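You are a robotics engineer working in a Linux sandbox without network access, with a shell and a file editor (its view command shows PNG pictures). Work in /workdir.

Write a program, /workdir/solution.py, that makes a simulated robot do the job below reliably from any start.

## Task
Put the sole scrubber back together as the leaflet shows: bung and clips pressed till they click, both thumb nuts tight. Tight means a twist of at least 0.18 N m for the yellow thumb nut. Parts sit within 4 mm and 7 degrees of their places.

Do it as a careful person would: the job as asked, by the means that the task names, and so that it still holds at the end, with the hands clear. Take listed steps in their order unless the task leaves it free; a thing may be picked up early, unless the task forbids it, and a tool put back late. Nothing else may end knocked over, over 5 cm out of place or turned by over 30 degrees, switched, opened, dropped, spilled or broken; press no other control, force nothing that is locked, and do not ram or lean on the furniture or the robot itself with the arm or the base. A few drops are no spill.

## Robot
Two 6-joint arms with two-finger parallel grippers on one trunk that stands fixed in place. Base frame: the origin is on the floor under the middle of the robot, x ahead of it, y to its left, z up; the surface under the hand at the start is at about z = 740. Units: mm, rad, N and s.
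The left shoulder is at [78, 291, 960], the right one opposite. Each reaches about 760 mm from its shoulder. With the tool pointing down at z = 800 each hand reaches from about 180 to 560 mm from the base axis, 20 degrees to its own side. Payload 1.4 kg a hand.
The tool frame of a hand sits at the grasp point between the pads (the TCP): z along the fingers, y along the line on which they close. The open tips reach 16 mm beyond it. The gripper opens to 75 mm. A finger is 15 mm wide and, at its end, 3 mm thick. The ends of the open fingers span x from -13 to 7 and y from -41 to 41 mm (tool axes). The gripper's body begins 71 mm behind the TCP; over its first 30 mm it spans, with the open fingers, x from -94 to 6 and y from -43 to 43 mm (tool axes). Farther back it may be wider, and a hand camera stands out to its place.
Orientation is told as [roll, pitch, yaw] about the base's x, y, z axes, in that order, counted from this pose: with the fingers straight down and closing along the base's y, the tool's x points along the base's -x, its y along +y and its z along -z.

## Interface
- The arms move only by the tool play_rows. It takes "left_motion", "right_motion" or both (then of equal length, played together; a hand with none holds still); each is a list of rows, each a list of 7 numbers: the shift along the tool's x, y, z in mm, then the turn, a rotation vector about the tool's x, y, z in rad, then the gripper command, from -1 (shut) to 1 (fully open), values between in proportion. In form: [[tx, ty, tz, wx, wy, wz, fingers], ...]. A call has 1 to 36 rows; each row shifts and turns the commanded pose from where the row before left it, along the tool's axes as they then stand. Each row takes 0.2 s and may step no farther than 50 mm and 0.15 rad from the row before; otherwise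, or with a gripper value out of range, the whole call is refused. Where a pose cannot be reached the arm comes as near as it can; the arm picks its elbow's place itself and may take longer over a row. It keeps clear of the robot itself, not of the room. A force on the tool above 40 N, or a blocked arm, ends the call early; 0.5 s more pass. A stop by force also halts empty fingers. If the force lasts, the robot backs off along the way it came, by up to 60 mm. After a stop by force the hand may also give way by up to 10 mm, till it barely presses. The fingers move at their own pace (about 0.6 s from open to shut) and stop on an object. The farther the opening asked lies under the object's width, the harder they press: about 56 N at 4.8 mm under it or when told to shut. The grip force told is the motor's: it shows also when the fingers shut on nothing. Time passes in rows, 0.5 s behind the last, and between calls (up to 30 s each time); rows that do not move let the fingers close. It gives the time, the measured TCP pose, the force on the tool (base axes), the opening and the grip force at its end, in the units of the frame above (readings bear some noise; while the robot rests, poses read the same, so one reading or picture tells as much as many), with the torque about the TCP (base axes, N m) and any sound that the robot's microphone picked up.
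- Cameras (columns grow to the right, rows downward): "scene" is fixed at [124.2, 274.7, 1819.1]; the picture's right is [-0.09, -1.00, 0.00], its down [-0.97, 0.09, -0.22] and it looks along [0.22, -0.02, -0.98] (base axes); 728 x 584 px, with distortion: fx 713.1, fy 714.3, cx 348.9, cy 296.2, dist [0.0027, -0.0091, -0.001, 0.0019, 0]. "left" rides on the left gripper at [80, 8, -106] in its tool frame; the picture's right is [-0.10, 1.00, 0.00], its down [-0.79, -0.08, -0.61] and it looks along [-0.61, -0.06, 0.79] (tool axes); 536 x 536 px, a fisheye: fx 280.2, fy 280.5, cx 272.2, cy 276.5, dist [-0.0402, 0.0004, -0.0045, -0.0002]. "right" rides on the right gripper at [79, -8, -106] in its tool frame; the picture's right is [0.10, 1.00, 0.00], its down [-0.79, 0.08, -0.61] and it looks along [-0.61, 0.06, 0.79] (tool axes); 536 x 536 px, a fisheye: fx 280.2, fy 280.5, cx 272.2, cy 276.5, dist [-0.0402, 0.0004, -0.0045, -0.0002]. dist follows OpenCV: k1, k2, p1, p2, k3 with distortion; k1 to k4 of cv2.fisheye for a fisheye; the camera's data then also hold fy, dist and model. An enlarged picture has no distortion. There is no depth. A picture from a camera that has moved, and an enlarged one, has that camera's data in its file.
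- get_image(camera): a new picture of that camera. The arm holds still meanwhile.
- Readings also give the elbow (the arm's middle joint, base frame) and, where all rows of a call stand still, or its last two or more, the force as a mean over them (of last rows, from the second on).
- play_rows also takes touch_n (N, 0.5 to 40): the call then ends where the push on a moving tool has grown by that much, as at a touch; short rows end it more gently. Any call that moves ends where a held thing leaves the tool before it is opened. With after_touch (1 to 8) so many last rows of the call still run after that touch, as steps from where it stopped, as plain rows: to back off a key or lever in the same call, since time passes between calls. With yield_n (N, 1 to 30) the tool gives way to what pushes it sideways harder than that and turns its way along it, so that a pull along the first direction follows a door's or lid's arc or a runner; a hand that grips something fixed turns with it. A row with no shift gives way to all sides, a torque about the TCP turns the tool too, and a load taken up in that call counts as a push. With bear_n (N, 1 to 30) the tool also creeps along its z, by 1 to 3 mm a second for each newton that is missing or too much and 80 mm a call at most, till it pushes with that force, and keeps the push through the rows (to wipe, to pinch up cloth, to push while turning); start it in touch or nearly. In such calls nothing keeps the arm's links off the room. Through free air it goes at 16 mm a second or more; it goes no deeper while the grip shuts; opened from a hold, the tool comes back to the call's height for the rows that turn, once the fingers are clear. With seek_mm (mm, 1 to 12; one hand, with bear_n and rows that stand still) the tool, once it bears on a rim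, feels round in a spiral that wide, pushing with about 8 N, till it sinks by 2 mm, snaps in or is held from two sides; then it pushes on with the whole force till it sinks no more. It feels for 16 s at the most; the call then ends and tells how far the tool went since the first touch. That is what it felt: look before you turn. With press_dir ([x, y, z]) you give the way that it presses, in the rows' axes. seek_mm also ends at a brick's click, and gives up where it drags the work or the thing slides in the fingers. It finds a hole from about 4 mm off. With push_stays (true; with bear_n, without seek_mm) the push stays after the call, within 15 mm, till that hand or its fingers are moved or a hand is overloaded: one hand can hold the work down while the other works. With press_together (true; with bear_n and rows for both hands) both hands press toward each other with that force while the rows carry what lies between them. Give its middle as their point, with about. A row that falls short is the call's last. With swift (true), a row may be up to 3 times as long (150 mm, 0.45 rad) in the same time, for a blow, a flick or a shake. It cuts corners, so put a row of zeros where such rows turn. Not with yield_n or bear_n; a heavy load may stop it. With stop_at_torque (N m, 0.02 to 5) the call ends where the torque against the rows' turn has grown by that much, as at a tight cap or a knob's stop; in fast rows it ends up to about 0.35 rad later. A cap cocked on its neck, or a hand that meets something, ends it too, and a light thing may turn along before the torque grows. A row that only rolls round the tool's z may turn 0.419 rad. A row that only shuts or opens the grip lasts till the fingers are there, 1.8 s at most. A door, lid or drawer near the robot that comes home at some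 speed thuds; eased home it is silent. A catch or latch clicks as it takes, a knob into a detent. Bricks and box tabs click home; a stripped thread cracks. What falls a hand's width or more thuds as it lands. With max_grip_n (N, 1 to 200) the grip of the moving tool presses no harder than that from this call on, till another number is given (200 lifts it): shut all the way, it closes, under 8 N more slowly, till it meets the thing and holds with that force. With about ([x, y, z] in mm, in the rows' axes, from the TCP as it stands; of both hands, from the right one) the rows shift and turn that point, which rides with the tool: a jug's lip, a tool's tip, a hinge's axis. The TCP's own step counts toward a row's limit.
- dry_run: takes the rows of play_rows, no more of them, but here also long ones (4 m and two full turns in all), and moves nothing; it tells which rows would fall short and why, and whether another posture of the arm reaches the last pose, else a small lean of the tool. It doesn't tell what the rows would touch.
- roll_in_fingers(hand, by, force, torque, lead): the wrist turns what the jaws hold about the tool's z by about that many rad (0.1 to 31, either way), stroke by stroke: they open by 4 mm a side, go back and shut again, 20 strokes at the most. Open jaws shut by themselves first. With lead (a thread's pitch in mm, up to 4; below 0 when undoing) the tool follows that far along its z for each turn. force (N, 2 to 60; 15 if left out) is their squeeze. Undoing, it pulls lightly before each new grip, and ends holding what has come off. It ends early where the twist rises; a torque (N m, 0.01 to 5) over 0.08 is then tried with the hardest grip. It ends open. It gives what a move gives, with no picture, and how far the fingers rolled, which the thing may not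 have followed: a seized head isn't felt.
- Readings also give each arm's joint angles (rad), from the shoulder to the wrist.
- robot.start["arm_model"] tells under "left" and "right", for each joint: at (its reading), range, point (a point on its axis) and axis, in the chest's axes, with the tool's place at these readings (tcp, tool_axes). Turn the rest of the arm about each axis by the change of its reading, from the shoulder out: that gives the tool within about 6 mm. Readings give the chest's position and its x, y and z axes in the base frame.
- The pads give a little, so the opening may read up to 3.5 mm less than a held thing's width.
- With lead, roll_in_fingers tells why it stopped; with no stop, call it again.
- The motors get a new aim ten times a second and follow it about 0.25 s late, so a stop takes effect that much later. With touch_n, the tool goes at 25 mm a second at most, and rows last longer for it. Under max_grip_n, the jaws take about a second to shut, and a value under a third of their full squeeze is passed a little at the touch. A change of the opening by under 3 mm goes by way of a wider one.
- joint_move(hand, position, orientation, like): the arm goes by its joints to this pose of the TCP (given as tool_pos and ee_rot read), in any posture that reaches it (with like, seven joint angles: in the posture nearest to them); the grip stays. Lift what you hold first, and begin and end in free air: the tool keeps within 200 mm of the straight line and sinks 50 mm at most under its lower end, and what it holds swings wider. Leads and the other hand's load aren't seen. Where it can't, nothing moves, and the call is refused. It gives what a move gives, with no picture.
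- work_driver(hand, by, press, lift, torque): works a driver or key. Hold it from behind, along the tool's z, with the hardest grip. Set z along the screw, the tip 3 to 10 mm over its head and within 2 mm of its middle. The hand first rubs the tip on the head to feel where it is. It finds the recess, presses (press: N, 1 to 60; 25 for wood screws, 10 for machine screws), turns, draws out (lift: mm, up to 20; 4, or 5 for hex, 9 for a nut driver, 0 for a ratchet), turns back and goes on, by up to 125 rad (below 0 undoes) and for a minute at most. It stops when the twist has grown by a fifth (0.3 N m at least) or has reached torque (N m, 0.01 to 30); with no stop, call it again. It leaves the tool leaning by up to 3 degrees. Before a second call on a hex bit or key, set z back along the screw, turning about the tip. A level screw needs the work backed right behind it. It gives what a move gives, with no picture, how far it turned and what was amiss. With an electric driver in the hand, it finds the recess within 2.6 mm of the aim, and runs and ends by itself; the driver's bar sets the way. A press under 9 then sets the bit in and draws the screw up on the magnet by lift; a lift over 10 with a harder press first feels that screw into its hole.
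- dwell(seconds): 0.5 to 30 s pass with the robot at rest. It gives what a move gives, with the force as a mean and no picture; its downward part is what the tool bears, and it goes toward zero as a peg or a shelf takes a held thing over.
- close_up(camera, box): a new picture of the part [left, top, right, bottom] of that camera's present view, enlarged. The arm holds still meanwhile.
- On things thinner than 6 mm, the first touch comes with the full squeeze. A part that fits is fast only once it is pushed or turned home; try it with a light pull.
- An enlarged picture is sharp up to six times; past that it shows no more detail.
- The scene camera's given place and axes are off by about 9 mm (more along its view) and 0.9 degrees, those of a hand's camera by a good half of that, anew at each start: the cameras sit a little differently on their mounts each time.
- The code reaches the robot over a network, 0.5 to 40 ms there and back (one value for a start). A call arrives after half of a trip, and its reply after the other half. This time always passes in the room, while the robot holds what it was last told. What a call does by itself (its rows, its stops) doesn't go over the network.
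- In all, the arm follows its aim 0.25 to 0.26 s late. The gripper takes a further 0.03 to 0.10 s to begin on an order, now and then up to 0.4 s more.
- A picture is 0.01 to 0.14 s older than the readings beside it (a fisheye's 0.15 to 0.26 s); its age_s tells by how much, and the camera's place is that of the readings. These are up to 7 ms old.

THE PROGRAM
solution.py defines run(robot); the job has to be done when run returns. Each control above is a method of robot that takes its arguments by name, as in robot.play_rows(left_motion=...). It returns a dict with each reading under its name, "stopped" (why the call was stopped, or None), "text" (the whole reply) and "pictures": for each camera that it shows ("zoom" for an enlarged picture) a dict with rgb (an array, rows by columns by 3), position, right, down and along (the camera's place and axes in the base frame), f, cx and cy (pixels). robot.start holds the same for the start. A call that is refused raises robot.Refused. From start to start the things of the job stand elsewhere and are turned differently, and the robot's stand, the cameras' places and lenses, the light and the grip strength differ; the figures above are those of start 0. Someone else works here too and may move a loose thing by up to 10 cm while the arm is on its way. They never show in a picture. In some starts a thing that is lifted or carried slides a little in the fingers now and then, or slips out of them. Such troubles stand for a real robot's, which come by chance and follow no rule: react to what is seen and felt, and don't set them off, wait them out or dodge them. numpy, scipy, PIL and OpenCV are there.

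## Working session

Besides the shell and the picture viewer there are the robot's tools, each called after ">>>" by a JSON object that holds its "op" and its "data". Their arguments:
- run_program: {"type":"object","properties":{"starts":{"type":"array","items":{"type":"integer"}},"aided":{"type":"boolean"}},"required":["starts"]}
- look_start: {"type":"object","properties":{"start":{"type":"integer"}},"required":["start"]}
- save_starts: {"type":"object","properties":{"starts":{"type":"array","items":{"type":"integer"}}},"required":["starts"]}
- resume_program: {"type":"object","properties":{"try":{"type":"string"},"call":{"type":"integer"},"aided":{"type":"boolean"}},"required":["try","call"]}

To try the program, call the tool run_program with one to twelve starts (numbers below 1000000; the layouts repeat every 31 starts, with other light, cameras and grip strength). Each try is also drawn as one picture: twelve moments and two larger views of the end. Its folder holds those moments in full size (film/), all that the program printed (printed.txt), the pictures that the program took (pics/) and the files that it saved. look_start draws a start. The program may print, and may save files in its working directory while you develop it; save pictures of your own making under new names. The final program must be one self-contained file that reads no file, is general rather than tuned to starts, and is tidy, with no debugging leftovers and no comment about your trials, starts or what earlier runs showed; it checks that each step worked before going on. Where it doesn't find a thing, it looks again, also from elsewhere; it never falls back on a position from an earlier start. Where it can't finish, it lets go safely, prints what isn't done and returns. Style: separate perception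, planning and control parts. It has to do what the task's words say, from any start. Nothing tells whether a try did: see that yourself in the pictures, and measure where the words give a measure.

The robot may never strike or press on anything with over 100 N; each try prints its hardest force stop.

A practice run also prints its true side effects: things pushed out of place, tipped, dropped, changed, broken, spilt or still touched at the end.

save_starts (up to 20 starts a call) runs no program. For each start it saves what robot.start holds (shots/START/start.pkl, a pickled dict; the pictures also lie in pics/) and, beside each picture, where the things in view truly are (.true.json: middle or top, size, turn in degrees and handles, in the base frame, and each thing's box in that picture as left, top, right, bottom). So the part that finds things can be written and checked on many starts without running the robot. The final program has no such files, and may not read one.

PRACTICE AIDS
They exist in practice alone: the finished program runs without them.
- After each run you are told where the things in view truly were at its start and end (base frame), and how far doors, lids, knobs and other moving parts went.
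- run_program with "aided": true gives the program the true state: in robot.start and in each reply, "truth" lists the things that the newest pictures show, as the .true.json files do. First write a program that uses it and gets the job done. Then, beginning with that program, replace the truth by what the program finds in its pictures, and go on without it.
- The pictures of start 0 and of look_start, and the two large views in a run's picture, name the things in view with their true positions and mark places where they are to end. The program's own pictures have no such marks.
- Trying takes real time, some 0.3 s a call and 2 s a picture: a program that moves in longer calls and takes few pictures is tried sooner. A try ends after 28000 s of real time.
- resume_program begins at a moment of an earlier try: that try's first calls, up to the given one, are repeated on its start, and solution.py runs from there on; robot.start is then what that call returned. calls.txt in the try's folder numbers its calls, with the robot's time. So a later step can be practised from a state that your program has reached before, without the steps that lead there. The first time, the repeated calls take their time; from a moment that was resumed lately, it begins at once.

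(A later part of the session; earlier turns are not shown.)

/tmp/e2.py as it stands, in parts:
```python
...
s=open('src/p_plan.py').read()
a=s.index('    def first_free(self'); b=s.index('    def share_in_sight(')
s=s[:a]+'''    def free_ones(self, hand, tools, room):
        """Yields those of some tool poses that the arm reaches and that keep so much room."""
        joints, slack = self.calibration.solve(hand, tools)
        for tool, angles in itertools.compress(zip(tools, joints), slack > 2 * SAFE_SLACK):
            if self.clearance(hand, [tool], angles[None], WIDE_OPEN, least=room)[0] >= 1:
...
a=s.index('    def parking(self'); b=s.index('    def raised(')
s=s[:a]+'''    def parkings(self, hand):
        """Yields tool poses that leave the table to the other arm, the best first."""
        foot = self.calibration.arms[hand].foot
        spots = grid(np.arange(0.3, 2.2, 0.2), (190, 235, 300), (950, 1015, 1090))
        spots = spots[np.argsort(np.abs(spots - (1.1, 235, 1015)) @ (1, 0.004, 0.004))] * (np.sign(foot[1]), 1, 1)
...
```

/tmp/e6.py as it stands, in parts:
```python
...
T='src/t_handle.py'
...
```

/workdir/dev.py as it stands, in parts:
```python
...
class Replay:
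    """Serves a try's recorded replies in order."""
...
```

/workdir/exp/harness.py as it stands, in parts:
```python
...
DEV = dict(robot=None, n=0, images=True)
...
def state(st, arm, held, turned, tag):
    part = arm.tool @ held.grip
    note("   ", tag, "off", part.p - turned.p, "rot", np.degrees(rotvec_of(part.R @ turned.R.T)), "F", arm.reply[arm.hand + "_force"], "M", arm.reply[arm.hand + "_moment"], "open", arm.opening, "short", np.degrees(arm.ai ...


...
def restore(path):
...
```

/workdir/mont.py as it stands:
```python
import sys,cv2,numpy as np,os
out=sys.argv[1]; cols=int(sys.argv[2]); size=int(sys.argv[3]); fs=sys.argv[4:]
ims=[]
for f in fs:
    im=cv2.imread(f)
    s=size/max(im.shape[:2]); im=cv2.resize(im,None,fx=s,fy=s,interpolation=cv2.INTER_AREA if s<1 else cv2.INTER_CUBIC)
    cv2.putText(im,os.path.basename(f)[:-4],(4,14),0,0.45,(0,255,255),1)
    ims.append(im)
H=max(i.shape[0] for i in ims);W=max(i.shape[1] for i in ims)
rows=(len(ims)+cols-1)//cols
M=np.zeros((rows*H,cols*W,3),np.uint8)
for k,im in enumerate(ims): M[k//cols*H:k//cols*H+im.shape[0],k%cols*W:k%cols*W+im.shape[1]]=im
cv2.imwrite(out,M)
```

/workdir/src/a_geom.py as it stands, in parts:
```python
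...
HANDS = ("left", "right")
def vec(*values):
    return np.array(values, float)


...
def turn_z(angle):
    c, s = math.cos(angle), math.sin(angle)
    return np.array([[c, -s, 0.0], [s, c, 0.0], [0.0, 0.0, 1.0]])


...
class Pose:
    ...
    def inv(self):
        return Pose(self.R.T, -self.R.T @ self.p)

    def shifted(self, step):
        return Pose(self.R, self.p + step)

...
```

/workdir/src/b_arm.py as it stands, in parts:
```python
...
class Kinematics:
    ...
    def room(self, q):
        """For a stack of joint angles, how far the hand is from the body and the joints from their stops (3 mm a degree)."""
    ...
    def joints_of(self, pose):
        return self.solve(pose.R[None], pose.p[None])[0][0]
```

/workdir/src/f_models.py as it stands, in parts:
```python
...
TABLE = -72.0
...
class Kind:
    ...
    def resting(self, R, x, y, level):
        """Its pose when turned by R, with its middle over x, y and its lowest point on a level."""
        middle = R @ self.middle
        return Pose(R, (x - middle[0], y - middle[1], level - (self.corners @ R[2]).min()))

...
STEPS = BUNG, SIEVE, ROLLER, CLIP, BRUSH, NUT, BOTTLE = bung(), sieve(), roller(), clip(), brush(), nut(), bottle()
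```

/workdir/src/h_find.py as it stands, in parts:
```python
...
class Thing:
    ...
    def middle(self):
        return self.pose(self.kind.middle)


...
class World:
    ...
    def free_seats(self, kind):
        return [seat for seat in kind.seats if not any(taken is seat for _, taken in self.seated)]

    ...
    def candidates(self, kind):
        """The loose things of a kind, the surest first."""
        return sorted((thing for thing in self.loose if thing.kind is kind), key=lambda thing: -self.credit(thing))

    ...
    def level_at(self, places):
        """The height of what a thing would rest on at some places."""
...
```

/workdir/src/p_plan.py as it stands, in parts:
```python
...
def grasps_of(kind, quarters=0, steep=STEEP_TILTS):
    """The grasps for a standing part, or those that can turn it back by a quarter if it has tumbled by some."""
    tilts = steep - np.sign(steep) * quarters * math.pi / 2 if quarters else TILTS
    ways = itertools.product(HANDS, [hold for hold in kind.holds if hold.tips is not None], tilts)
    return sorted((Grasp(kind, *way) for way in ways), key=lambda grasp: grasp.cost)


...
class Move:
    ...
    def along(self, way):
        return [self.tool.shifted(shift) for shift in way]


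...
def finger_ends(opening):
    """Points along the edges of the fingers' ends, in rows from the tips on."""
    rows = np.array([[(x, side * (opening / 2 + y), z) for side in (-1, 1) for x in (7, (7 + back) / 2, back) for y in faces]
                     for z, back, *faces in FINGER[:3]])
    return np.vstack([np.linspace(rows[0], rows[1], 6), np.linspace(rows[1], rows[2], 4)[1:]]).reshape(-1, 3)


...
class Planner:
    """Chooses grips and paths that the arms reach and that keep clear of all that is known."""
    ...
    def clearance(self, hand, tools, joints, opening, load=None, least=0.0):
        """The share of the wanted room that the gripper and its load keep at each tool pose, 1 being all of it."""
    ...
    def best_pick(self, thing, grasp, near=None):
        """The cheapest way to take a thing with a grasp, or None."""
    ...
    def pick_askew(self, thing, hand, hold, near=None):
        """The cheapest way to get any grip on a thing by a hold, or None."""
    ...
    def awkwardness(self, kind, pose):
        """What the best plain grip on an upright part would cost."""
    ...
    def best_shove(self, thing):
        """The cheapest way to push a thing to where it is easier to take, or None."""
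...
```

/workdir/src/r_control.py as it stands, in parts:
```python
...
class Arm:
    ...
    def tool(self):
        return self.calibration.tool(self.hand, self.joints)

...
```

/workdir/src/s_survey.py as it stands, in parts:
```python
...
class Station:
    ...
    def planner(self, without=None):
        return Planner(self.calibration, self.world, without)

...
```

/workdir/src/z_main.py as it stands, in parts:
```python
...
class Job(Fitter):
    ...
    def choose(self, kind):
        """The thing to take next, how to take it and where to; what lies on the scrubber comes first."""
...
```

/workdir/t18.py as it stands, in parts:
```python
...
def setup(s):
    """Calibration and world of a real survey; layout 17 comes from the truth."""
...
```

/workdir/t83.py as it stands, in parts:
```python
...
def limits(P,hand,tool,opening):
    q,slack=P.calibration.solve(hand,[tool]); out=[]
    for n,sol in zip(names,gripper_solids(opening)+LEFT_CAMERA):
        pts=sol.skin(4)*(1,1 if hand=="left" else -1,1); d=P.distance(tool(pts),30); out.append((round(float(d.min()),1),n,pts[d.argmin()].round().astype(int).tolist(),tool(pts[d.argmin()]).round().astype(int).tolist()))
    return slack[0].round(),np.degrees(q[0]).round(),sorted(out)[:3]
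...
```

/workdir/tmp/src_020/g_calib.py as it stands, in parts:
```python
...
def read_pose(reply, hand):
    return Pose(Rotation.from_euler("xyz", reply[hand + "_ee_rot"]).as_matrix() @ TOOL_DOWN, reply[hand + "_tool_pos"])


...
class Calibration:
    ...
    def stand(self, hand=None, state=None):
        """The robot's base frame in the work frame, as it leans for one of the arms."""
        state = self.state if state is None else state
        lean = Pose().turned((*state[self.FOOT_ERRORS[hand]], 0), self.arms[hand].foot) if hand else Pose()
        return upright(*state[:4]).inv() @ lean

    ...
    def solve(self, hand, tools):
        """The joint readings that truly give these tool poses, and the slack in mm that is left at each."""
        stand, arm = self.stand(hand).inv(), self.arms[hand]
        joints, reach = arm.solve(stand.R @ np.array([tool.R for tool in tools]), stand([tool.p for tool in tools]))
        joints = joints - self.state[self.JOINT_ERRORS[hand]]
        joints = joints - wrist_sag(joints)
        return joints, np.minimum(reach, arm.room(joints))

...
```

View /workdir/tmp/m.jpg

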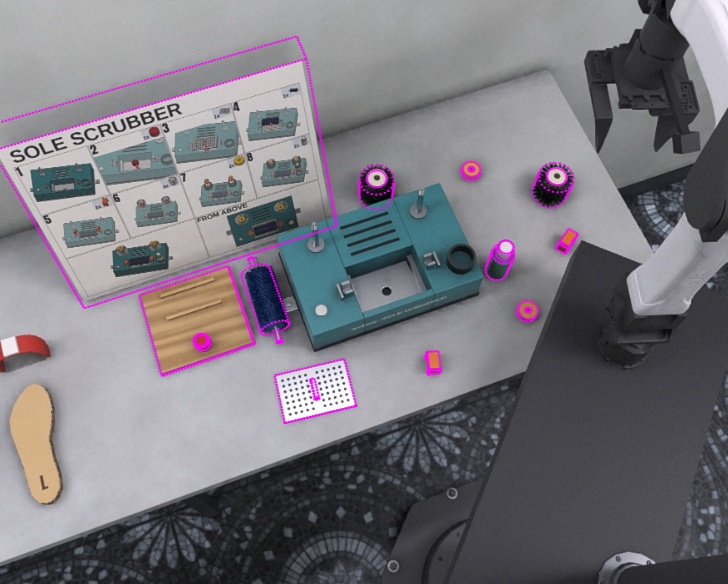

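```bash
cd /workdir && sed -n 314,324p runs/023_start201/notes.txt | cut -c1-200; cat > t98.py <<'E'
from dev import *
import resource,time
class R: calls=0
DEV['robot']=R()
def note(*a): print(*a)
job,rem=restore('runs/023_start201/ck/663_step.pkl')
w=job.world
print([len(a.refusals) for a in job.calibration.arms.values()], len(w.in_vain)); w.in_vain.clear()
th=w.candidates(NUT)[0]
print([(t.kind.name,t.middle.round(),round(t.score,2)) for t in w.loose])
def show(tag):
    t=time.time(); c,pick,goal=job.planner(th).choose(th,w.free_seats(NUT)); print(tag,round(c,2),round(time.time()-t),pick and (pick.hand,type(pick).__name__,getattr(pick,'askew',0),round(pick.cost,2),pick.tool.R[:,2]),goal and goal.p,flush=True)
b=w.candidates(BOTTLE)[0]
w.loose=[t for t in w.loose if t.kind is not BOTTLE]
show('no bottle')
w.loose.append(b)
P=job.planner(th)
for hand in HANDS:
    p=P.pick_askew(th,hand,NUT.holds[0]); print(hand,p and p.cost)
t=time.time(); s=P.best_shove(th); print('shove',s and (s.cost,s.shift,s.hand),time.time()-t)
print(job.planner(b).choose(b,w.free_seats(BOTTLE))[0])
E
python3 t98.py
```

```text
[ 663 2043s]   done thumb nut share 0.61 amount 98 [-0.64  0.29  5.22] [ 0.14  0.15 -0.08]
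[ 663 2043s] CHECKPOINT step
[ 663 2081s] PLAN thumb nut [ 196.94 -142.94  -63.95] cost 7.0 ('right', 'askew', 42) [230.   138.   -71.95]
[ 663 2082s] route right 3 0.12 [0.95 0.1 ]
[ 666 2110s]   base right share 0.93 amount 57 True [-1.07 -0.29 -0.42] [ 1.06 -0.29 -3.76] chi 7.2
[ 666 2110s] study thumb nut 0.92 [0. 0. 0.]
[ 667 2112s]   rest thumb nut share 0.79 amount 121 [-0.04 -0.03  1.13] [-0.38 -0.27 -0.07]
[ 667 2142s] PLAN thumb nut [ 196.55 -143.2   -64.02] cost inf None None
[ 667 2142s] search thumb nut [-160. -162.  -68.] 37
[ 667 2142s] route right 1 -0.72 [-0.77  0.95]
[ 670 2178s]   base right share 0.95 amount 141 True [-0.02  0.15 -0.01] [-1.91  0.79  0.27] chi 1.0
[0, 0] 0
[('roller brush', array([  9., -43., -29.]), np.float64(0.62)), ('side brush', array([-143.,   28.,  -44.]), np.float64(0.62)), ('thumb nut', array([ 197., -143.,  -64.]), np.float64(0.91)), ('soap bottle', array([184., -58., -30.]), np.float64(0.82))]
no bottle 5.71 40 ('right', 'Pick', True, np.float64(4.23), array([ 0.01, -0.56, -0.83])) [230.   138.   -71.95]
left None
right 5.8948905555254285
shove (np.float64(8.816346979660796), array([-16.26, -12.06,   0.  ]), 'right') 26.962690114974976
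0.1013856503329108
```

```bash
cd /workdir && cat src/g_calib.py | sed -n 1,133p | grep -n "def solve" -A16; cat > t99.py <<'E'
from dev import *
import resource,time
class R: calls=0
DEV['robot']=R()
def note(*a): print(*a)
job,rem=restore('runs/023_start201/ck/663_step.pkl')
w=job.world; cal=job.calibration
th=w.candidates(NUT)[0]
print(np.degrees(cal.arms['right'].limits).round())
def detail(P,p):
    K=cal.arms[p.hand]
    for tool in p.along([0,*p.way_in,*p.way_out]):
        q,slack=cal.solve(p.hand,[tool])
        stops=np.degrees(np.minimum(q-K.limits[:,0],K.limits[:,1]-q))[0]
        print('  slack %.1f room %.1f clear %.2f'%(slack[0],K.room(q)[0],P.clearance(p.hand,[tool],q,p.opening)[0]),np.degrees(q[0]).round(),stops.round())
    print('  R',p.tool.R.T.round(2).tolist(),'open',p.opening, 'base',cal.stand().inv()(p.tool.p), (cal.stand().inv()@p.tool).R[:,2])
P=job.planner(th)
p=P.pick_askew(th,'right',NUT.holds[0]); print(p.cost); detail(P,p)
w.loose=[t for t in w.loose if t.kind is not BOTTLE]
P=job.planner(th)
p=P.pick_askew(th,'right',NUT.holds[0]); print(p.cost); detail(P,p)
for g in grasps_of(NUT):
    p=P.best_pick(th,g)
    if p: print(g.hand,math.degrees(g.tilt),p.cost)
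print(cal.state[:40].round(3))
E
python3 t99.py; cat src/r_control.py
```

```text
62:    def solve(self, hand, tools):
63-        """The joint readings that truly give these tool poses, and the slack in mm that is left at each."""
64-        stand, arm = self.stand(hand).inv(), self.arms[hand]
65-        joints, reach = arm.solve(stand.R @ np.array([tool.R for tool in tools]), stand([tool.p for tool in tools]))
66-        joints = joints - self.state[self.JOINT_ERRORS[hand]]
67-        joints = joints - wrist_sag(joints)
68-        return joints, np.minimum(reach, arm.room(joints))
69-
70-    def shot(self, capture):
71-        view = View(capture.picture)
72-        view.pose = self.camera(capture.hand, capture.joints)
73-        return Shot(view, capture.white, [(gripper_solids(capture.opening), self.tool(capture.hand, capture.joints)),
74-                                          (TRUNK, self.stand())])
75-
76-    def moved(self, hand, travel):
77-        """The joints' errors change a little with the way that they travel."""
78-        errors = self.JOINT_ERRORS[hand]
[[-148.  173.]
 [ -88.  118.]
 [   2.  175.]
 [ -88.   88.]
 [   2.  178.]
 [-118.  118.]]
5.8948905555254285
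  slack 2.2 room 2.2 clear 0.21 [ 12.  33. 138.  36. 105. -29.] [160.  85.  37.  52.  73.  89.]
  slack 4.3 room 4.3 clear 0.25 [ 13.  31. 137.  39. 105. -29.] [160.  87.  38.  49.  73.  89.]
  slack 7.2 room 7.2 clear 0.22 [ 14.  27. 134.  47. 104. -28.] [159.  91.  41.  41.  74.  90.]
  slack 4.2 room 4.2 clear 0.24 [ 13.  31. 137.  40. 105. -29.] [160.  87.  38.  48.  73.  89.]
  slack 9.3 room 9.3 clear 0.19 [ 15.  26. 132.  50. 104. -27.] [158.  92.  43.  38.  74.  91.]
  R [[0.85, 0.0, 0.52], [-0.01, -1.0, 0.03], [0.52, -0.03, -0.85]] open 42 base [ 190.8  -337.94  764.33] [-0.39 -0.34 -0.85]
4.232522067843621
  slack 1.7 room 1.7 clear 0.77 [-32.  39. 127.  46.  83.  11.] [116.  79.  48.  42.  81. 107.]
  slack 9.6 room 9.6 clear 0.42 [-32.  40. 124.  49.  84.  10.] [116.  78.  51.  39.  82. 108.]
  slack 32.6 room 32.6 clear 0.89 [-34.  42. 113.  58.  85.   9.] [114.  76.  62.  30.  83. 109.]
  slack 20.3 room 20.3 clear 0.80 [-33.  41. 119.  53.  84.  10.] [115.  77.  56.  35.  82. 108.]
  slack 46.4 room 46.4 clear 0.94 [-36.  48.  92.  73.  86.   8.] [112.  70.  83.  15.  84. 110.]
  R [[-0.01, -0.83, 0.56], [-1.0, 0.0, -0.01], [0.01, -0.56, -0.83]] open 42 base [ 190.38 -349.69  764.03] [-0.4   0.4  -0.83]
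[ 424.55 -308.15  812.92   -2.37    0.02    0.01   -0.01   -0.      0.03    0.02   -0.     -0.02   -0.     -0.     -0.     -3.28    3.15    6.96   -0.01    0.01    0.      0.02    0.      0.01
    0.     -0.01   -0.01    0.01   -0.     -3.09   -0.02    1.83]


# =============================================================================
# Control: arms and cameras
# =============================================================================

STIFFNESS = vec(80, 80, 80, 11, 11, 11)
FRICTION = np.radians([0.45, 0.85, 0.6, 0.5, 0.52, 0.45])
BACKLASH = np.radians([0.14, 0.04, 0, 0, 0.07, 0.05])
STICKING = np.radians([0.06, 0.15, 0.15, 0.05, 0.05, 0.1])
ROWS_PER_CALL = 36
NO_LOAD = np.zeros(6)


class Stopped(Exception):
    """The robot ended an arm's move early."""

    def __init__(self, arm, why):
        super().__init__(why)
        self.arm = arm


class Arm:
    """One soft arm. Its commands lead the joints by what friction and any wanted push take."""

    def __init__(self, robot, hand, calibration, both):
        self.robot, self.hand, self.calibration, self.both = robot, hand, calibration, both
        self.kinematics = calibration.arms[hand]
        self.joints = self.kinematics.joints_of(read_pose(robot.start, hand))
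        self.anchor(read_pose(robot.start, hand))
        self.friction = FRICTION
        self.opening = self.asked = robot.start[hand + "_opening"]
        self.sounds, self.twist = [], 0.0

    def anchor(self, command):
        """Drops the present aim, and takes note of the pose that the robot is now commanded to."""
        self.command, self.aim, self.sense = command, self.joints, np.zeros(6)
        self.bend = self.kinematics.joints_of(command) - self.joints

    @property
    def tool(self):
        return self.calibration.tool(self.hand, self.joints)

    def joints_for(self, tools):
        return self.calibration.solve(self.hand, tools)[0]

    def slopes(self, joints, point):
        """How a point of the tool (mm) and the tool's turn (rad) change with each joint."""
        tool = self.calibration.tool(self.hand, joints)
        others = [self.calibration.tool(self.hand, joints + step) for step in np.eye(6) * 1e-4]
        return np.array([[*(other(point) - tool(point)), *rotvec_of(other.R @ tool.R.T)] for other in others]).T / 1e-4

    def bend_for(self, point, force):
        """How far the command must lead the joints for a point of the tool to exert a force."""
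        return self.slopes(self.joints, point)[:3].T @ force / 1000 / STIFFNESS

    def row_to(self, joints):
        """The rows that bring the command to some joint angles."""
        start, goal = self.command, self.kinematics.tool_at(np.clip(joints, *(self.kinematics.limits + (0.004, -0.004)).T))
        distance, angle = start.gap(goal)
        count = max(math.ceil(distance / 49), math.ceil(angle / 0.147), 1)
        rows = []
        for share in np.arange(1, count + 1) / count:
            pose = start.toward(goal, share)
            step, self.command = self.command.inv() @ pose, pose
            rows.append([*map(float, step.p), *map(float, rotvec_of(step.R)), self.fingers()])
        return rows

    def fingers(self):
        return float(np.clip(2 * self.asked / WIDE_OPEN - 1, -1, 1))

    def still(self, count):
        return [[0.0] * 6 + [self.fingers()]] * count

    def rows_along(self, path, bend=NO_LOAD):
        """The rows that take the joints through a path, while the bend changes evenly to a new one."""
        rows = []
        for joints, share in zip(path, np.arange(1, len(path) + 1) / len(path)):
            self.sense = np.clip(self.sense + (joints - self.aim) / 0.0004, -1, 1)
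            self.aim = joints
            rows += self.row_to(joints + self.sense * self.friction + self.bend + share * (bend - self.bend))
        self.bend = bend
        return rows

    def play(self, rows, **options):
        """Plays some rows as far as the robot can follow them, and raises Stopped unless that is to their end."""
        for first in range(0, len(rows), ROWS_PER_CALL):
            wanted = rows[first:first + ROWS_PER_CALL]
            count = self.rows_in_reach(wanted)
            reply = self.robot.play_rows(**{self.hand + "_motion": wanted[:count] or self.still(1)}, **options)
            self.take_in(reply)
            if reply["stopped"]:
                for arm in self.both.values():
                    arm.anchor(read_pose(reply, arm.hand))
                raise Stopped(self, reply["stopped"])
            if count < len(wanted):
                for row in rows[first + count:][::-1]:
                    refused, self.command = self.command, self.command @ Pose(turn(row[3:6]), row[:3]).inv()
                self.kinematics.note_refusal(refused)
                self.anchor(self.command)
                raise Stopped(self, "a pose was out of reach")

    def rows_in_reach(self, rows):
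        if not np.any(np.array(rows)[:, :6]):
            return len(rows)
        short = re.search(r"fall short: row (\d+)", self.robot.dry_run(**{self.hand + "_motion": rows})["text"])
        return int(short[1]) - 1 if short else len(rows)

    def take_in(self, reply):
        read = self.kinematics.joints_of(read_pose(reply, self.hand))
        before, self.joints = self.joints, np.clip(self.joints, read - BACKLASH, read + BACKLASH)
        self.calibration.moved(self.hand, np.abs(self.joints - before))
        self.opening = reply[self.hand + "_opening"]
        self.twist = reply[self.hand + "_moment"][2]
        self.sounds += re.findall(r"[a-z]+", str(reply.get("heard") or ""))
        self.reply = reply  #DEV

    def latched(self):
        """Whether a catch was heard to take, and not to let go since."""
        return [sound for sound in self.sounds if sound in ("snap", "pop")][-1:] == ["snap"]

    def swing(self, way, pace=40.0):
        """Goes through free air by way of some joint angles, at up to `pace` mm a row."""
        way = np.array([self.aim, *way])
        marks = np.cumsum([0, *map(joint_gap, way, way[1:])])
        ramp = np.arange(1, 200)
        count = next(n for n in ramp if np.minimum(np.minimum(ramp[:n], ramp[:n][::-1]) / 3, 1).sum() * pace >= marks[-1])
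        steps = np.minimum(np.minimum(ramp[:count], ramp[:count][::-1]) / 3, 1)
        along = np.cumsum(steps) / steps.sum() * marks[-1]
        self.go_freely(np.stack([np.interp(along, marks, column) for column in way.T], 1))

    def glide(self, tools, pace=10.0):
        """Goes through free air along straight lines between tool poses."""
        self.go_freely(self.line(tools, pace))

    def line(self, tools, pace):
        """Joint angles along straight lines from the present aim through some tool poses."""
        poses = [self.calibration.tool(self.hand, self.aim)]
        for tool in tools:
            start = poses[-1]
            distance, angle = start.gap(tool)
            count = max(math.ceil((distance + 150 * angle) / pace), 1)
            poses += [start.toward(tool, share) for share in np.arange(1, count + 1) / count]
        return self.joints_for(poses[1:])

    def go_freely(self, path, wait=0):
        """Follows a path without touching anything, and learns of the joints' friction and the command's drift."""
        driven = np.abs(path[-1] - self.aim) > 1e-4
        self.play(self.still(wait) + self.rows_along(path) + self.still(1))
        short = np.clip(self.aim - self.joints, -0.025, 0.025) * driven * (np.abs(self.sense) > 0.5)
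        self.friction = np.clip(self.friction + 0.2 * short * self.sense, 0.4 * FRICTION, 1.8 * FRICTION)
        self.command = self.kinematics.tool_at(self.kinematics.joints_of(self.command) - 0.38 * short)

    def settle(self, tool, point, within, tries=5, radius=50):
        """Brings a point of the tool, with all in a radius, to a pose; leaves sticky joints alone where it can."""
        weights = vec(1, 1, 0.4, 50, 50, radius)
        for _ in range(tries):
            now = self.tool
            miss = np.concatenate([tool(point) - now(point), rotvec_of(tool.R @ now.R.T)]) * weights
            if np.linalg.norm(miss) < within:
                return
            slopes = self.slopes(self.joints, point) * weights[:, None]
            free = np.abs(np.linalg.lstsq(slopes, miss, rcond=1e-3)[0]) > STICKING
            free[3:5] = True
            step = np.zeros(6)
            step[free] = np.linalg.lstsq(slopes[:, free], miss, rcond=1e-3)[0]
            self.aim = self.joints
            self.sense[~free] = 0
            self.go_freely([self.joints + step])

    def feel_along(self, tools, pace):
        """Aims along straight lines between tool poses, and gives way to whatever it meets."""
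        self.play(self.rows_along(self.line(tools, pace)) + self.still(1))

    def push(self, tools, point, force):
        """Aims along straight lines between tool poses while building up a force at a point of the tool."""
        path = self.line(tools, 5)
        bend = self.bend_for(point, force)
        count = math.ceil(joint_gap(bend, self.bend) / 12)
        path = np.vstack([path, np.repeat(path[-1:], max(count - len(path), 0), axis=0)])
        self.play(self.rows_along(path, bend) + self.still(1))

    def relax(self, bend=NO_LOAD):
        """Takes the strain out of the arm where it stands, all but some bend."""
        self.anchor(self.command)
        self.play(self.rows_along([self.joints] * math.ceil(joint_gap(self.bend, bend) / 15 + 0.01), bend) + self.still(1))

    def wind(self, path, force, torque):
        """Shuts the fingers lightly and follows a path; tells whether it got to the end without meeting a torque."""
        self.asked = 0
        try:
            self.play(self.still(1) + self.rows_along(path) + self.still(1), max_grip_n=force, stop_at_torque=torque)
        except Stopped as stop:
            if not re.search("torque|left the tool", str(stop)):
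                raise
            return False
        return True

    def grip(self, opening, force=200):
        self.asked = opening
        self.play(self.still(2), max_grip_n=force)


class Eyes:
    """Takes the cameras' pictures."""

    def __init__(self, robot, calibration):
        self.robot, self.calibration = robot, calibration

    def capture(self, arm, picture=None):
        picture = picture or self.robot.get_image(camera=arm.hand)["pictures"][arm.hand]
        return Capture(arm.hand, arm.joints, arm.opening, picture, white_of(picture["rgb"]))

    def close_up(self, capture, points, margin):
        """An enlarged part of a capture that shows some points."""
        view = self.calibration.shot(capture).view
        pixels = view.project(points)
        half = np.clip(np.ptp(pixels, axis=0).max() / 2 + margin, view.size[0] / 12, view.size[0] / 2)
        middle = np.clip((pixels.min(axis=0) + pixels.max(axis=0)) / 2, half, np.subtract(view.size, half))
        box = [float(value) for value in (*(middle - half), *(middle + half))]
        picture = self.robot.close_up(camera=capture.hand, box=box)["pictures"]["zoom"]
        zoom = View(picture)
        probes = grid(*(np.arange(8, size - 8, 8) for size in zoom.size))
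        wide = view.pixels_of(zoom.rays_of(probes))
        ratio = [sample(zoom.rgb[..., k], probes).mean() / sample(view.rgb[..., k], wide).mean() for k in range(3)]
        return Capture(capture.hand, capture.joints, capture.opening, picture, capture.white * np.float32(ratio))

    def overview(self, picture=None):
        picture = picture or self.robot.get_image(camera="scene")["pictures"]["scene"]
        view = View(picture)
        view.pose = self.calibration.stand() @ view.pose
        return Shot(view, white_of(view.rgb), [(TRUNK, self.calibration.stand())])
```

```bash
cd /workdir && cat > t100.py <<'E'
from dev import *
import resource,time
class R: calls=0
DEV['robot']=R()
def note(*a): print(*a)
job,rem=restore('runs/023_start201/ck/663_step.pkl')
w=job.world; cal=job.calibration
th=w.candidates(NUT)[0]; p0=th.pose
if sys.argv[1]=='0': w.loose=[t for t in w.loose if t.kind is not BOTTLE]
for d in ((0,0,0),(0,0,-3.7),(-3,0,0),(-6,0,0),(-10,0,0)):
    th.pose=p0.shifted(cal.stand().R@vec(*d)*(1,1,0)); z=cal.state[2]; cal.state[2]+=d[2]
    P=job.planner(th)
    p=P.pick_askew(th,'right',NUT.holds[0]); s=P.best_shove(th)
    print(sys.argv[1],d,p and round(p.cost,2),s and (round(s.cost,2),s.shift,s.hand),flush=True); cal.state[2]=z
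E
python3 t100.py 0 > tmp/a.txt & python3 t100.py 1 > tmp/b.txt; wait; cat tmp/a.txt tmp/b.txt
```

```text
0 (0, 0, 0) 4.23 None
0 (0, 0, -3.7) 4.27 (np.float64(7.73), array([10.43, 26.24,  0.  ]), 'right')
0 (-3, 0, 0) None (np.float64(6.65), array([18.5 , 20.04,  0.  ]), 'right')
0 (-6, 0, 0) 4.62 (np.float64(7.1), array([48.53, 41.47,  0.  ]), 'right')
0 (-10, 0, 0) 4.23 (np.float64(6.37), array([16.35, 16.27,  0.  ]), 'right')
1 (0, 0, 0) 5.89 (np.float64(8.82), array([-16.26, -12.06,   0.  ]), 'right')
1 (0, 0, -3.7) 5.78 None
1 (-3, 0, 0) None None
1 (-6, 0, 0) None None
1 (-10, 0, 0) None None
```

```bash
cd /workdir && sed -n 248,275p runs/023_start211/notes.txt | cut -c1-170; ls runs/023_start211/dbg | tail -62 | head -24 | tr '\n' ' '; cd runs/023_start211/dbg; python3 /workdir/mont.py /workdir/tmp/m.jpg 4 380 $(ls 49[2-3]* 51[1-6]* 531* 58[12]* 595* | head -12)
```

```text
[ 489 1581s] PLAN thumb nut [  0.94 158.26 -63.95] cost 11.0 ('left', 'shove', np.int64(75)) None
[ 489 1582s] route left 1 1.0 [0.95 0.95]
[ 492 1616s]   base left share 0.97 amount 334 True [ 0.45 -0.06  0.2 ] [-0.27 -0.38  2.53] chi 2.8
[ 492 1616s] study thumb nut 0.92 [-0.93  0.    0.  ]
[ 493 1620s]   rest thumb nut share 0.80 amount 80 [-0.02 -0.    0.51] [ 0.72  0.56 -1.1 ]
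[ 493 1620s] route left 2 0.33 [0.95 0.29]
[ 496 1628s]   base left share 0.97 amount 128 True [ 0.07 -0.12 -0.14] [-2.17  0.69  1.16] chi 2.0
[ 506 1639s] shoved by [20.71 -1.56  0.  ] to [ 21.44 157.26 -65.05]
[ 506 1686s] PLAN thumb nut [ 21.44 157.26 -65.05] cost 9.7 ('right', 'shove', np.int64(75)) None
[ 506 1686s] route left 2 0.41 [0.36 0.95]
[ 508 1715s] route right 2 0.86 [0.95 0.85]
[ 511 1723s]   base right share 0.65 amount 16 False [-3.58  0.32 -1.22] [-5.78  7.16  7.27] 
[ 511 1723s] study thumb nut 0.89 [-16.8   2.8   1.1]
[ 512 1727s]   rest thumb nut share 0.81 amount 122 [-0.04 -0.12 -0.02] [ 1.88 -0.66  1.73]
[ 512 1774s] PLAN thumb nut [  6.5  159.41 -62.22] cost 10.1 ('right', 'shove', np.int64(75)) None
[ 512 1774s] route right 1 0.5 [0.85 0.45]
[ 515 1813s]   base right share 0.78 amount 33 False [ 0.17 -0.17 -0.2 ] [-0.15  2.15  2.3 ] 
[ 515 1813s] study thumb nut 0.93 [-3.73  0.93 -1.73]
[ 516 1816s]   rest thumb nut share 0.81 amount 127 [ 0.01 -0.1  -0.75] [ 3.69 -0.72  2.52]
[ 524 1826s] TEXT ['the right wrist leant on something, up to 4 N'] {'the right wrist leant on something, up to 4 N': ''}
[ 528 1834s] shoved by [52.49 14.34  0.  ] to [ 58.93 173.96 -61.43]
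[ 528 1872s] PLAN thumb nut [ 58.93 173.96 -61.43] cost 5.6 ('right', 'askew', 66) [ 110.   -132.    -71.95]
[ 528 1872s] route right 1 0.51 [0.95 0.46]
[ 531 1903s]   base right share 1.00 amount 10 False [ 0.27  1.89 -0.47] [1.48 1.16 5.32] 
[ 531 1903s] study thumb nut 0.0 [ 7.47 13.07 -2.52]
[ 531 1942s] PLAN thumb nut [ -3.15 162.51 -63.95] cost inf None None
[ 531 1942s] search thumb nut [ 60. 158. -68.] 32
[ 531 1944s] route right 2 0.51 [0.46 0.95]
373_065_done.jpg 376_066_base.jpg 377_067_done.jpg 488_068_base.jpg 489_069_done.jpg 492_070_base.jpg 493_071_rest.jpg 496_072_base.jpg 511_073_base.jpg 512_074_rest.jpg 515_075_base.jpg 516_076_rest.jpg 531_077_base.jpg 534_078_base.jpg 534_079_world.jpg 537_080_base.jpg 537_081_world.jpg 543_082_base.jpg 543_083_world.jpg 548_084_base.jpg 548_085_world.jpg 551_086_base.jpg 551_087_world.jpg 554_088_base.jpg 
```

View /workdir/tmp/m.jpg

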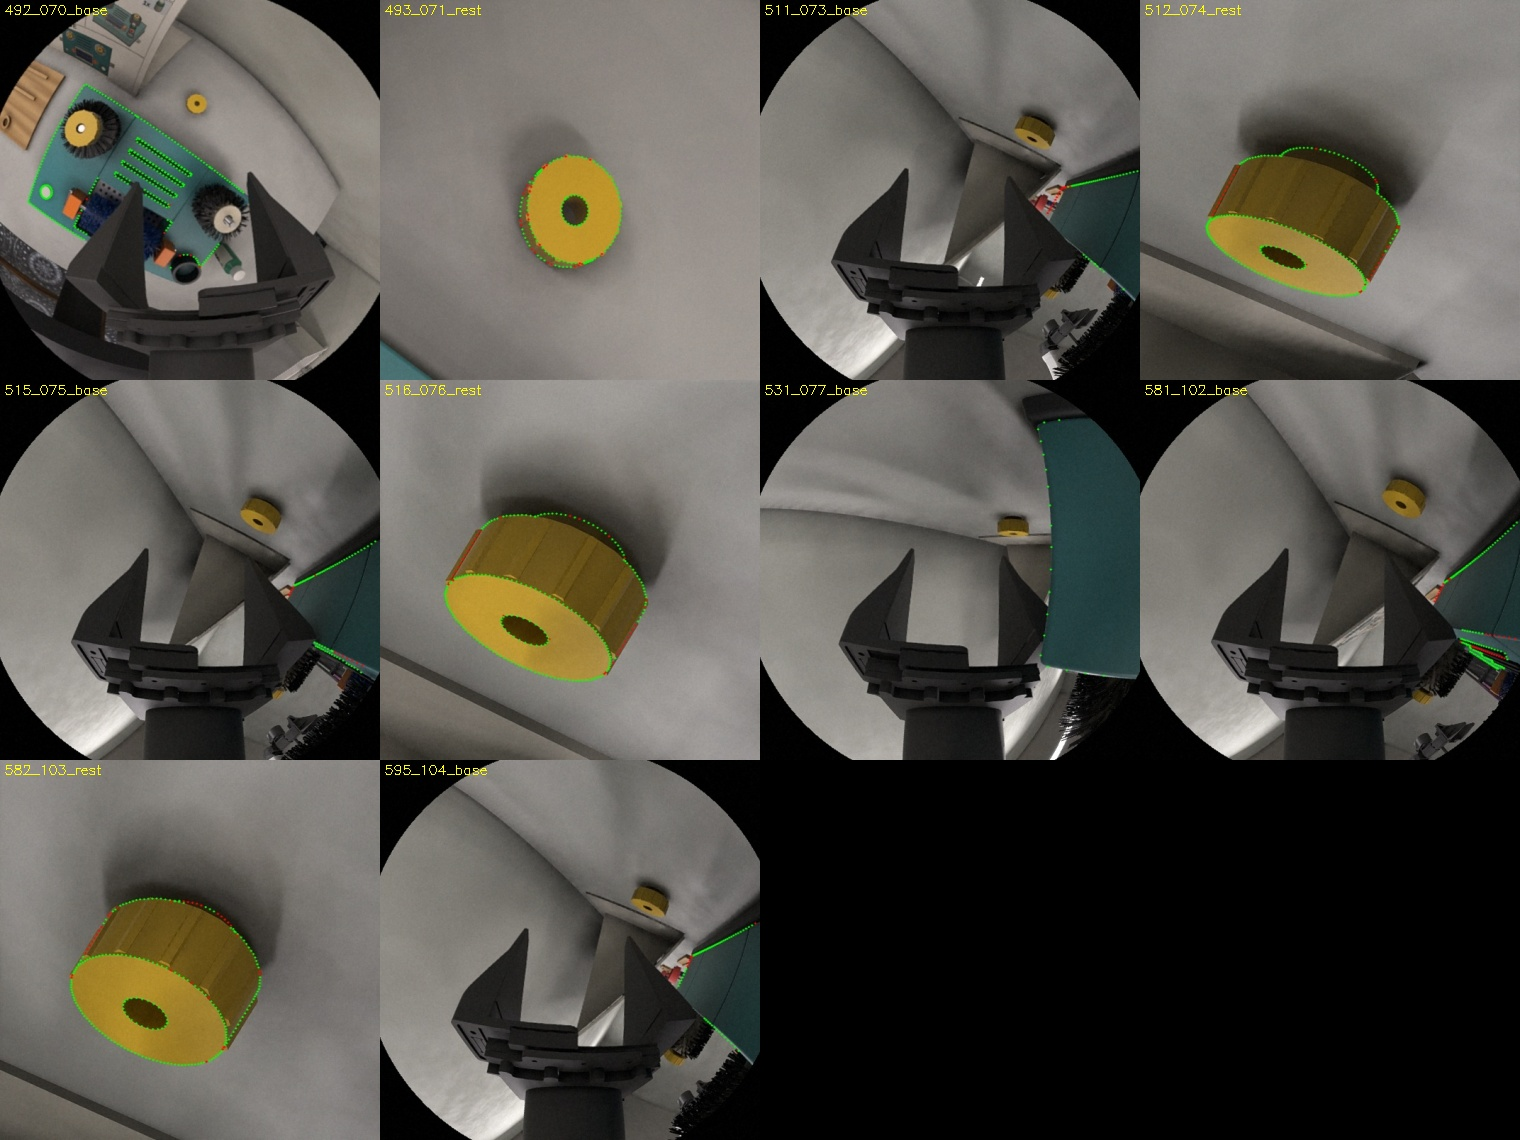

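```bash
cd /workdir && ls runs/023_start211/ck | grep step | tail -1; grep -n "TEXT" runs/023_*/notes.txt | grep -v heard | cut -c1-200; cat > t101.py <<'E'
from dev import *
def note(*a): pass
DEV['images']=False
def keep_shot(*a,**k): pass
def checkpoint(*a,**k): pass
r=Replay('023_start211',489)
job,rem=restore('runs/023_start211/ck/489_step.pkl')
cal=job.calibration
def tips(hand,c):
    rep=r.log[c][2]; q=cal.arms[hand].joints_of(read_pose(rep,hand)); t=cal.tool(hand,q); o=rep[hand+'_opening']
    e=t(finger_ends(round(o))[:12]); return t,e[:6].mean(0),e[6:].mean(0),e[:,2].min()-TABLE
for hand,a,b in (('left',496,507),('right',516,529),('right',582,593),('left',600,620),('right',629,640),('right',669,680)):
    print(hand)
    for c in range(a,b):
        if r.log[c][0]=='play_rows':
            t,f1,f2,h=tips(hand,c); print(c,len(r.log[c][1][hand+'_motion']),f1.round(),f2.round(),'h %.1f'%h,t.R[:,2],r.log[c][2][hand+'_force'])
E
python3 t101.py
```

```text
489_step.pkl
runs/023_start187/notes.txt:277:[ 604 1929s] TEXT ['stopped in row 4 (right hand): the torque grew by the amount asked; the commanded pose is now the measured one'] {}
runs/023_start187/notes.txt:361:[ 788 2488s] TEXT ['stopped in row 5 (left hand): the torque grew by the amount asked; the commanded pose is now the measured one'] {}
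runs/023_start188/notes.txt:230:[ 435 1384s] TEXT ['stopped in row 4 (left hand): the torque grew by the amount asked; the commanded pose is now the measured one'] {}
runs/023_start188/notes.txt:303:[ 585 1816s] TEXT ['stopped in row 7 (left hand): the torque grew by the amount asked; the commanded pose is now the measured one'] {}
runs/023_start190/notes.txt:250:[ 472 1673s] TEXT ['stopped in row 7 (left hand): the torque grew by the amount asked; the commanded pose is now the measured one'] {}
runs/023_start190/notes.txt:322:[ 624 2143s] TEXT ['stopped in row 4 (right hand): the torque grew by the amount asked; the commanded pose is now the measured one'] {}
runs/023_start193/notes.txt:244:[ 480 1525s] TEXT ['stopped in row 3 (left hand): the torque grew by the amount asked; the commanded pose is now the measured one'] {}
runs/023_start193/notes.txt:341:[ 715 2066s] TEXT ['stopped in row 13 (left hand): the torque grew by the amount asked; the commanded pose is now the measured one'] {}
runs/023_start197/notes.txt:174:[ 363 1408s] TEXT ['stopped in row 4 (right hand): the force on the tool passed its limit at 40 N (the readings are from after the stop); the commanded pose is now the 
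runs/023_start197/notes.txt:275:[ 615 2105s] TEXT ['stopped in row 4 (left hand): the torque grew by the amount asked; the commanded pose is now the measured one'] {'stops so far': '1, the hardest at 
runs/023_start197/notes.txt:355:[ 770 2586s] TEXT ['stopped in row 5 (right hand): the torque grew by the amount asked; the commanded pose is now the measured one'] {'stops so far': '1, the hardest at
runs/023_start199/notes.txt:371:[ 869 2661s] TEXT ['stopped in row 5 (left hand): the torque grew by the amount asked; the commanded pose is now the measured one'] {}
runs/023_start199/notes.txt:442:[1017 3226s] TEXT ['stopped in row 4 (left hand): the torque grew by the amount asked; the commanded pose is now the measured one'] {}
runs/023_start201/notes.txt:122:[ 246  825s] TEXT ['stopped in row 8 (right hand): the held thing left the tool; the commanded pose is now the measured one'] {}
runs/023_start201/notes.txt:304:[ 641 2008s] TEXT ['stopped in row 4 (right hand): the torque grew by the amount asked; the commanded pose is now the measured one'] {}
runs/023_start202/notes.txt:280:[ 575 1578s] TEXT ['stopped in row 4 (left hand): the torque grew by the amount asked; the commanded pose is now the measured one'] {}
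runs/023_start202/notes.txt:349:[ 713 1993s] TEXT ['stopped in row 4 (left hand): the torque grew by the amount asked; the commanded pose is now the measured one'] {}
runs/023_start206/notes.txt:279:[ 533 2209s] TEXT ['stopped in row 5 (left hand): the torque grew by the amount asked; the commanded pose is now the measured one'] {}
runs/023_start206/notes.txt:352:[ 681 2720s] TEXT ['stopped in row 5 (left hand): the torque grew by the amount asked; the commanded pose is now the measured one'] {}
runs/023_start208/notes.txt:370:[ 701 2239s] TEXT ['stopped in row 4 (right hand): the torque grew by the amount asked; the commanded pose is now the measured one'] {}
runs/023_start208/notes.txt:452:[ 887 2822s] TEXT ['stopped in row 12 (right hand): the torque grew by the amount asked; the commanded pose is now the measured one'] {}
runs/023_start211/notes.txt:233:[ 459 1477s] TEXT ['stopped in row 4 (left hand): the torque grew by the amount asked; the commanded pose is now the measured one'] {}
runs/023_start211/notes.txt:267:[ 524 1826s] TEXT ['the right wrist leant on something, up to 4 N'] {'the right wrist leant on something, up to 4 N': ''}
runs/023_start211/notes.txt:333:[ 590 2168s] TEXT ['the right wrist leant on something, up to 5 N'] {'the right wrist leant on something, up to 5 N': ''}
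left
498 5 [-14. 161. -43.] [-31. 220.   4.] h 25.3 [ 0.32  0.65 -0.69] [-5.9, 2.3, 0.7]
500 2 [-14. 162. -45.] [-32. 220.   2.] h 23.4 [ 0.32  0.65 -0.69] [3.5, -1.6, -0.2]
502 2 [-15. 162. -44.] [-33. 221.   3.] h 24.3 [ 0.32  0.65 -0.69] [-2.2, 0.5, -1.0]
504 4 [-14. 165. -52.] [-31. 223.  -4.] h 17.1 [ 0.33  0.66 -0.68] [-3.7, 0.6, -0.1]
506 14 [  3. 159. -21.] [-14. 218.  27.] h 48.2 [ 0.32  0.65 -0.69] [2.1, -1.3, -0.5]
right
518 5 [  8. 219.   1.] [-17. 156. -36.] h 31.1 [-0.66  0.56 -0.5 ] [-5.0, -2.5, 1.9]
520 2 [ 11. 220.  -3.] [-15. 157. -40.] h 26.3 [-0.66  0.56 -0.5 ] [2.2, 0.5, -1.2]
522 4 [  7. 220.  -8.] [-19. 157. -45.] h 21.6 [-0.66  0.57 -0.49] [-4.1, -2.6, 1.5]
524 2 [  6. 222.  -5.] [-20. 160. -43.] h 23.4 [-0.67  0.57 -0.48] [4.3, 1.9, 0.7]
526 2 [  6. 221.  -6.] [-20. 159. -44.] h 23.1 [-0.67  0.57 -0.48] [4.2, 1.7, -0.4]
528 19 [ 69. 232.  12.] [ 44. 168. -24.] h 42.6 [-0.66  0.54 -0.52] [2.2, 2.0, -1.3]
right
584 5 [  6. 220.  -3.] [-23. 158. -40.] h 26.6 [-0.62  0.59 -0.51] [-2.9, -1.7, 1.0]
586 4 [  7. 223. -11.] [-22. 161. -48.] h 18.5 [-0.62  0.6  -0.5 ] [1.0, 0.9, 1.0]
588 2 [  6. 222. -11.] [-23. 161. -49.] h 18.2 [-0.62  0.6  -0.5 ] [-3.2, -2.1, 1.1]
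590 2 [  5. 224.  -9.] [-24. 163. -47.] h 19.9 [-0.63  0.61 -0.49] [0.1, -0.7, 1.5]
592 19 [ 31. 228.  28.] [  3. 166.  -9.] h 58.2 [-0.63  0.59 -0.52] [-0.6, -1.6, -0.4]
leftTraceback (most recent call last):
  File "/workdir/t101.py", line 16, in <module>
    t,f1,f2,h=tips(hand,c); print(c,len(r.log[c][1][hand+'_motion']),f1.round(),f2.round(),'h %.1f'%h,t.R[:,2],r.log[c][2][hand+'_force'])
                                        ~~~~~~~~~~~^^^^^^^^^^^^^^^^
KeyError: 'left_motion'
```

```bash
cd /workdir && cat > t102.py <<'E'
from t18 import *
def note(*a): pass
for s in map(int,sys.argv[1:]):
    cal,w=setup(s); t0=time.time()
    things={k:list(w.candidates(k)) for k in STEPS}
    early={t:Planner(cal,w,t).awkwardness(k,k.resting(turn_z(t.pose.yaw),*t.middle[:2],w.level_at(t.middle))) for k in STEPS for t in things[k]}
    all_loose=list(w.loose)
    for k in STEPS:
        for t in things[k]:
            late=Planner(cal,w,t).awkwardness(k,k.resting(turn_z(t.pose.yaw),*t.middle[:2],w.level_at(t.middle)))
            if late>2.5:
                def d(c,p,g): return f'{c:.1f} '+('none' if not p else p.hand[0]+('shove' if isinstance(p,Shove) else 'askew' if p.askew else 'plain')+f' {p.cost:.1f}')
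                a=d(*Planner(cal,w,t).choose(t,w.free_seats(k)))
                keep=w.loose,w.seated; w.loose,w.seated=all_loose,[]
                b=d(*Planner(cal,w,t).choose(t,w.free_seats(k))) if k is not ROLLER else ''; w.loose,w.seated=keep
                print(s,k.name,t.middle.round(),'awk late %.1f early %.1f'%(late,early[t]),'| late',a,'| early',b,flush=True)
        w.loose=[t for t in w.loose if t.kind is not k]; w.seated+= [(k,seat) for seat in k.seats]
E
python3 t102.py 25 1 7 > tmp/a.txt 2>&1 & python3 t102.py 20 11 > tmp/b.txt 2>&1; wait; cat tmp/a.txt tmp/b.txt
```

```text
25 thumb nut [  2. 159. -64.] awk late inf early inf | late 10.6 lshove 8.6 | early 9.5 rshove 7.5
1 sieve [-306. -133.  -64.] awk late inf early inf | late 2.0 laskew 0.8 | early 2.0 laskew 0.8
1 thumb nut [  16. -144.  -64.] awk late inf early inf | late 6.3 raskew 5.2 | early 7.9 rshove 5.9
7 side brush [ 43. 135. -44.] awk late inf early 2.6 | late 3.6 laskew 2.3 | early 2.6 lplain 2.6
20 axle clip [ -86. -186.  -58.] awk late inf early inf | late 3.0 laskew 1.9 | early 3.0 laskew 1.9
20 axle clip [ 135. -187.  -58.] awk late inf early inf | late 3.4 laskew 2.3 | early 3.4 laskew 2.3
11 axle clip [-42. 125. -58.] awk late inf early inf | late 12.6 lshove 10.6 | early 10.9 lshove 8.9
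```

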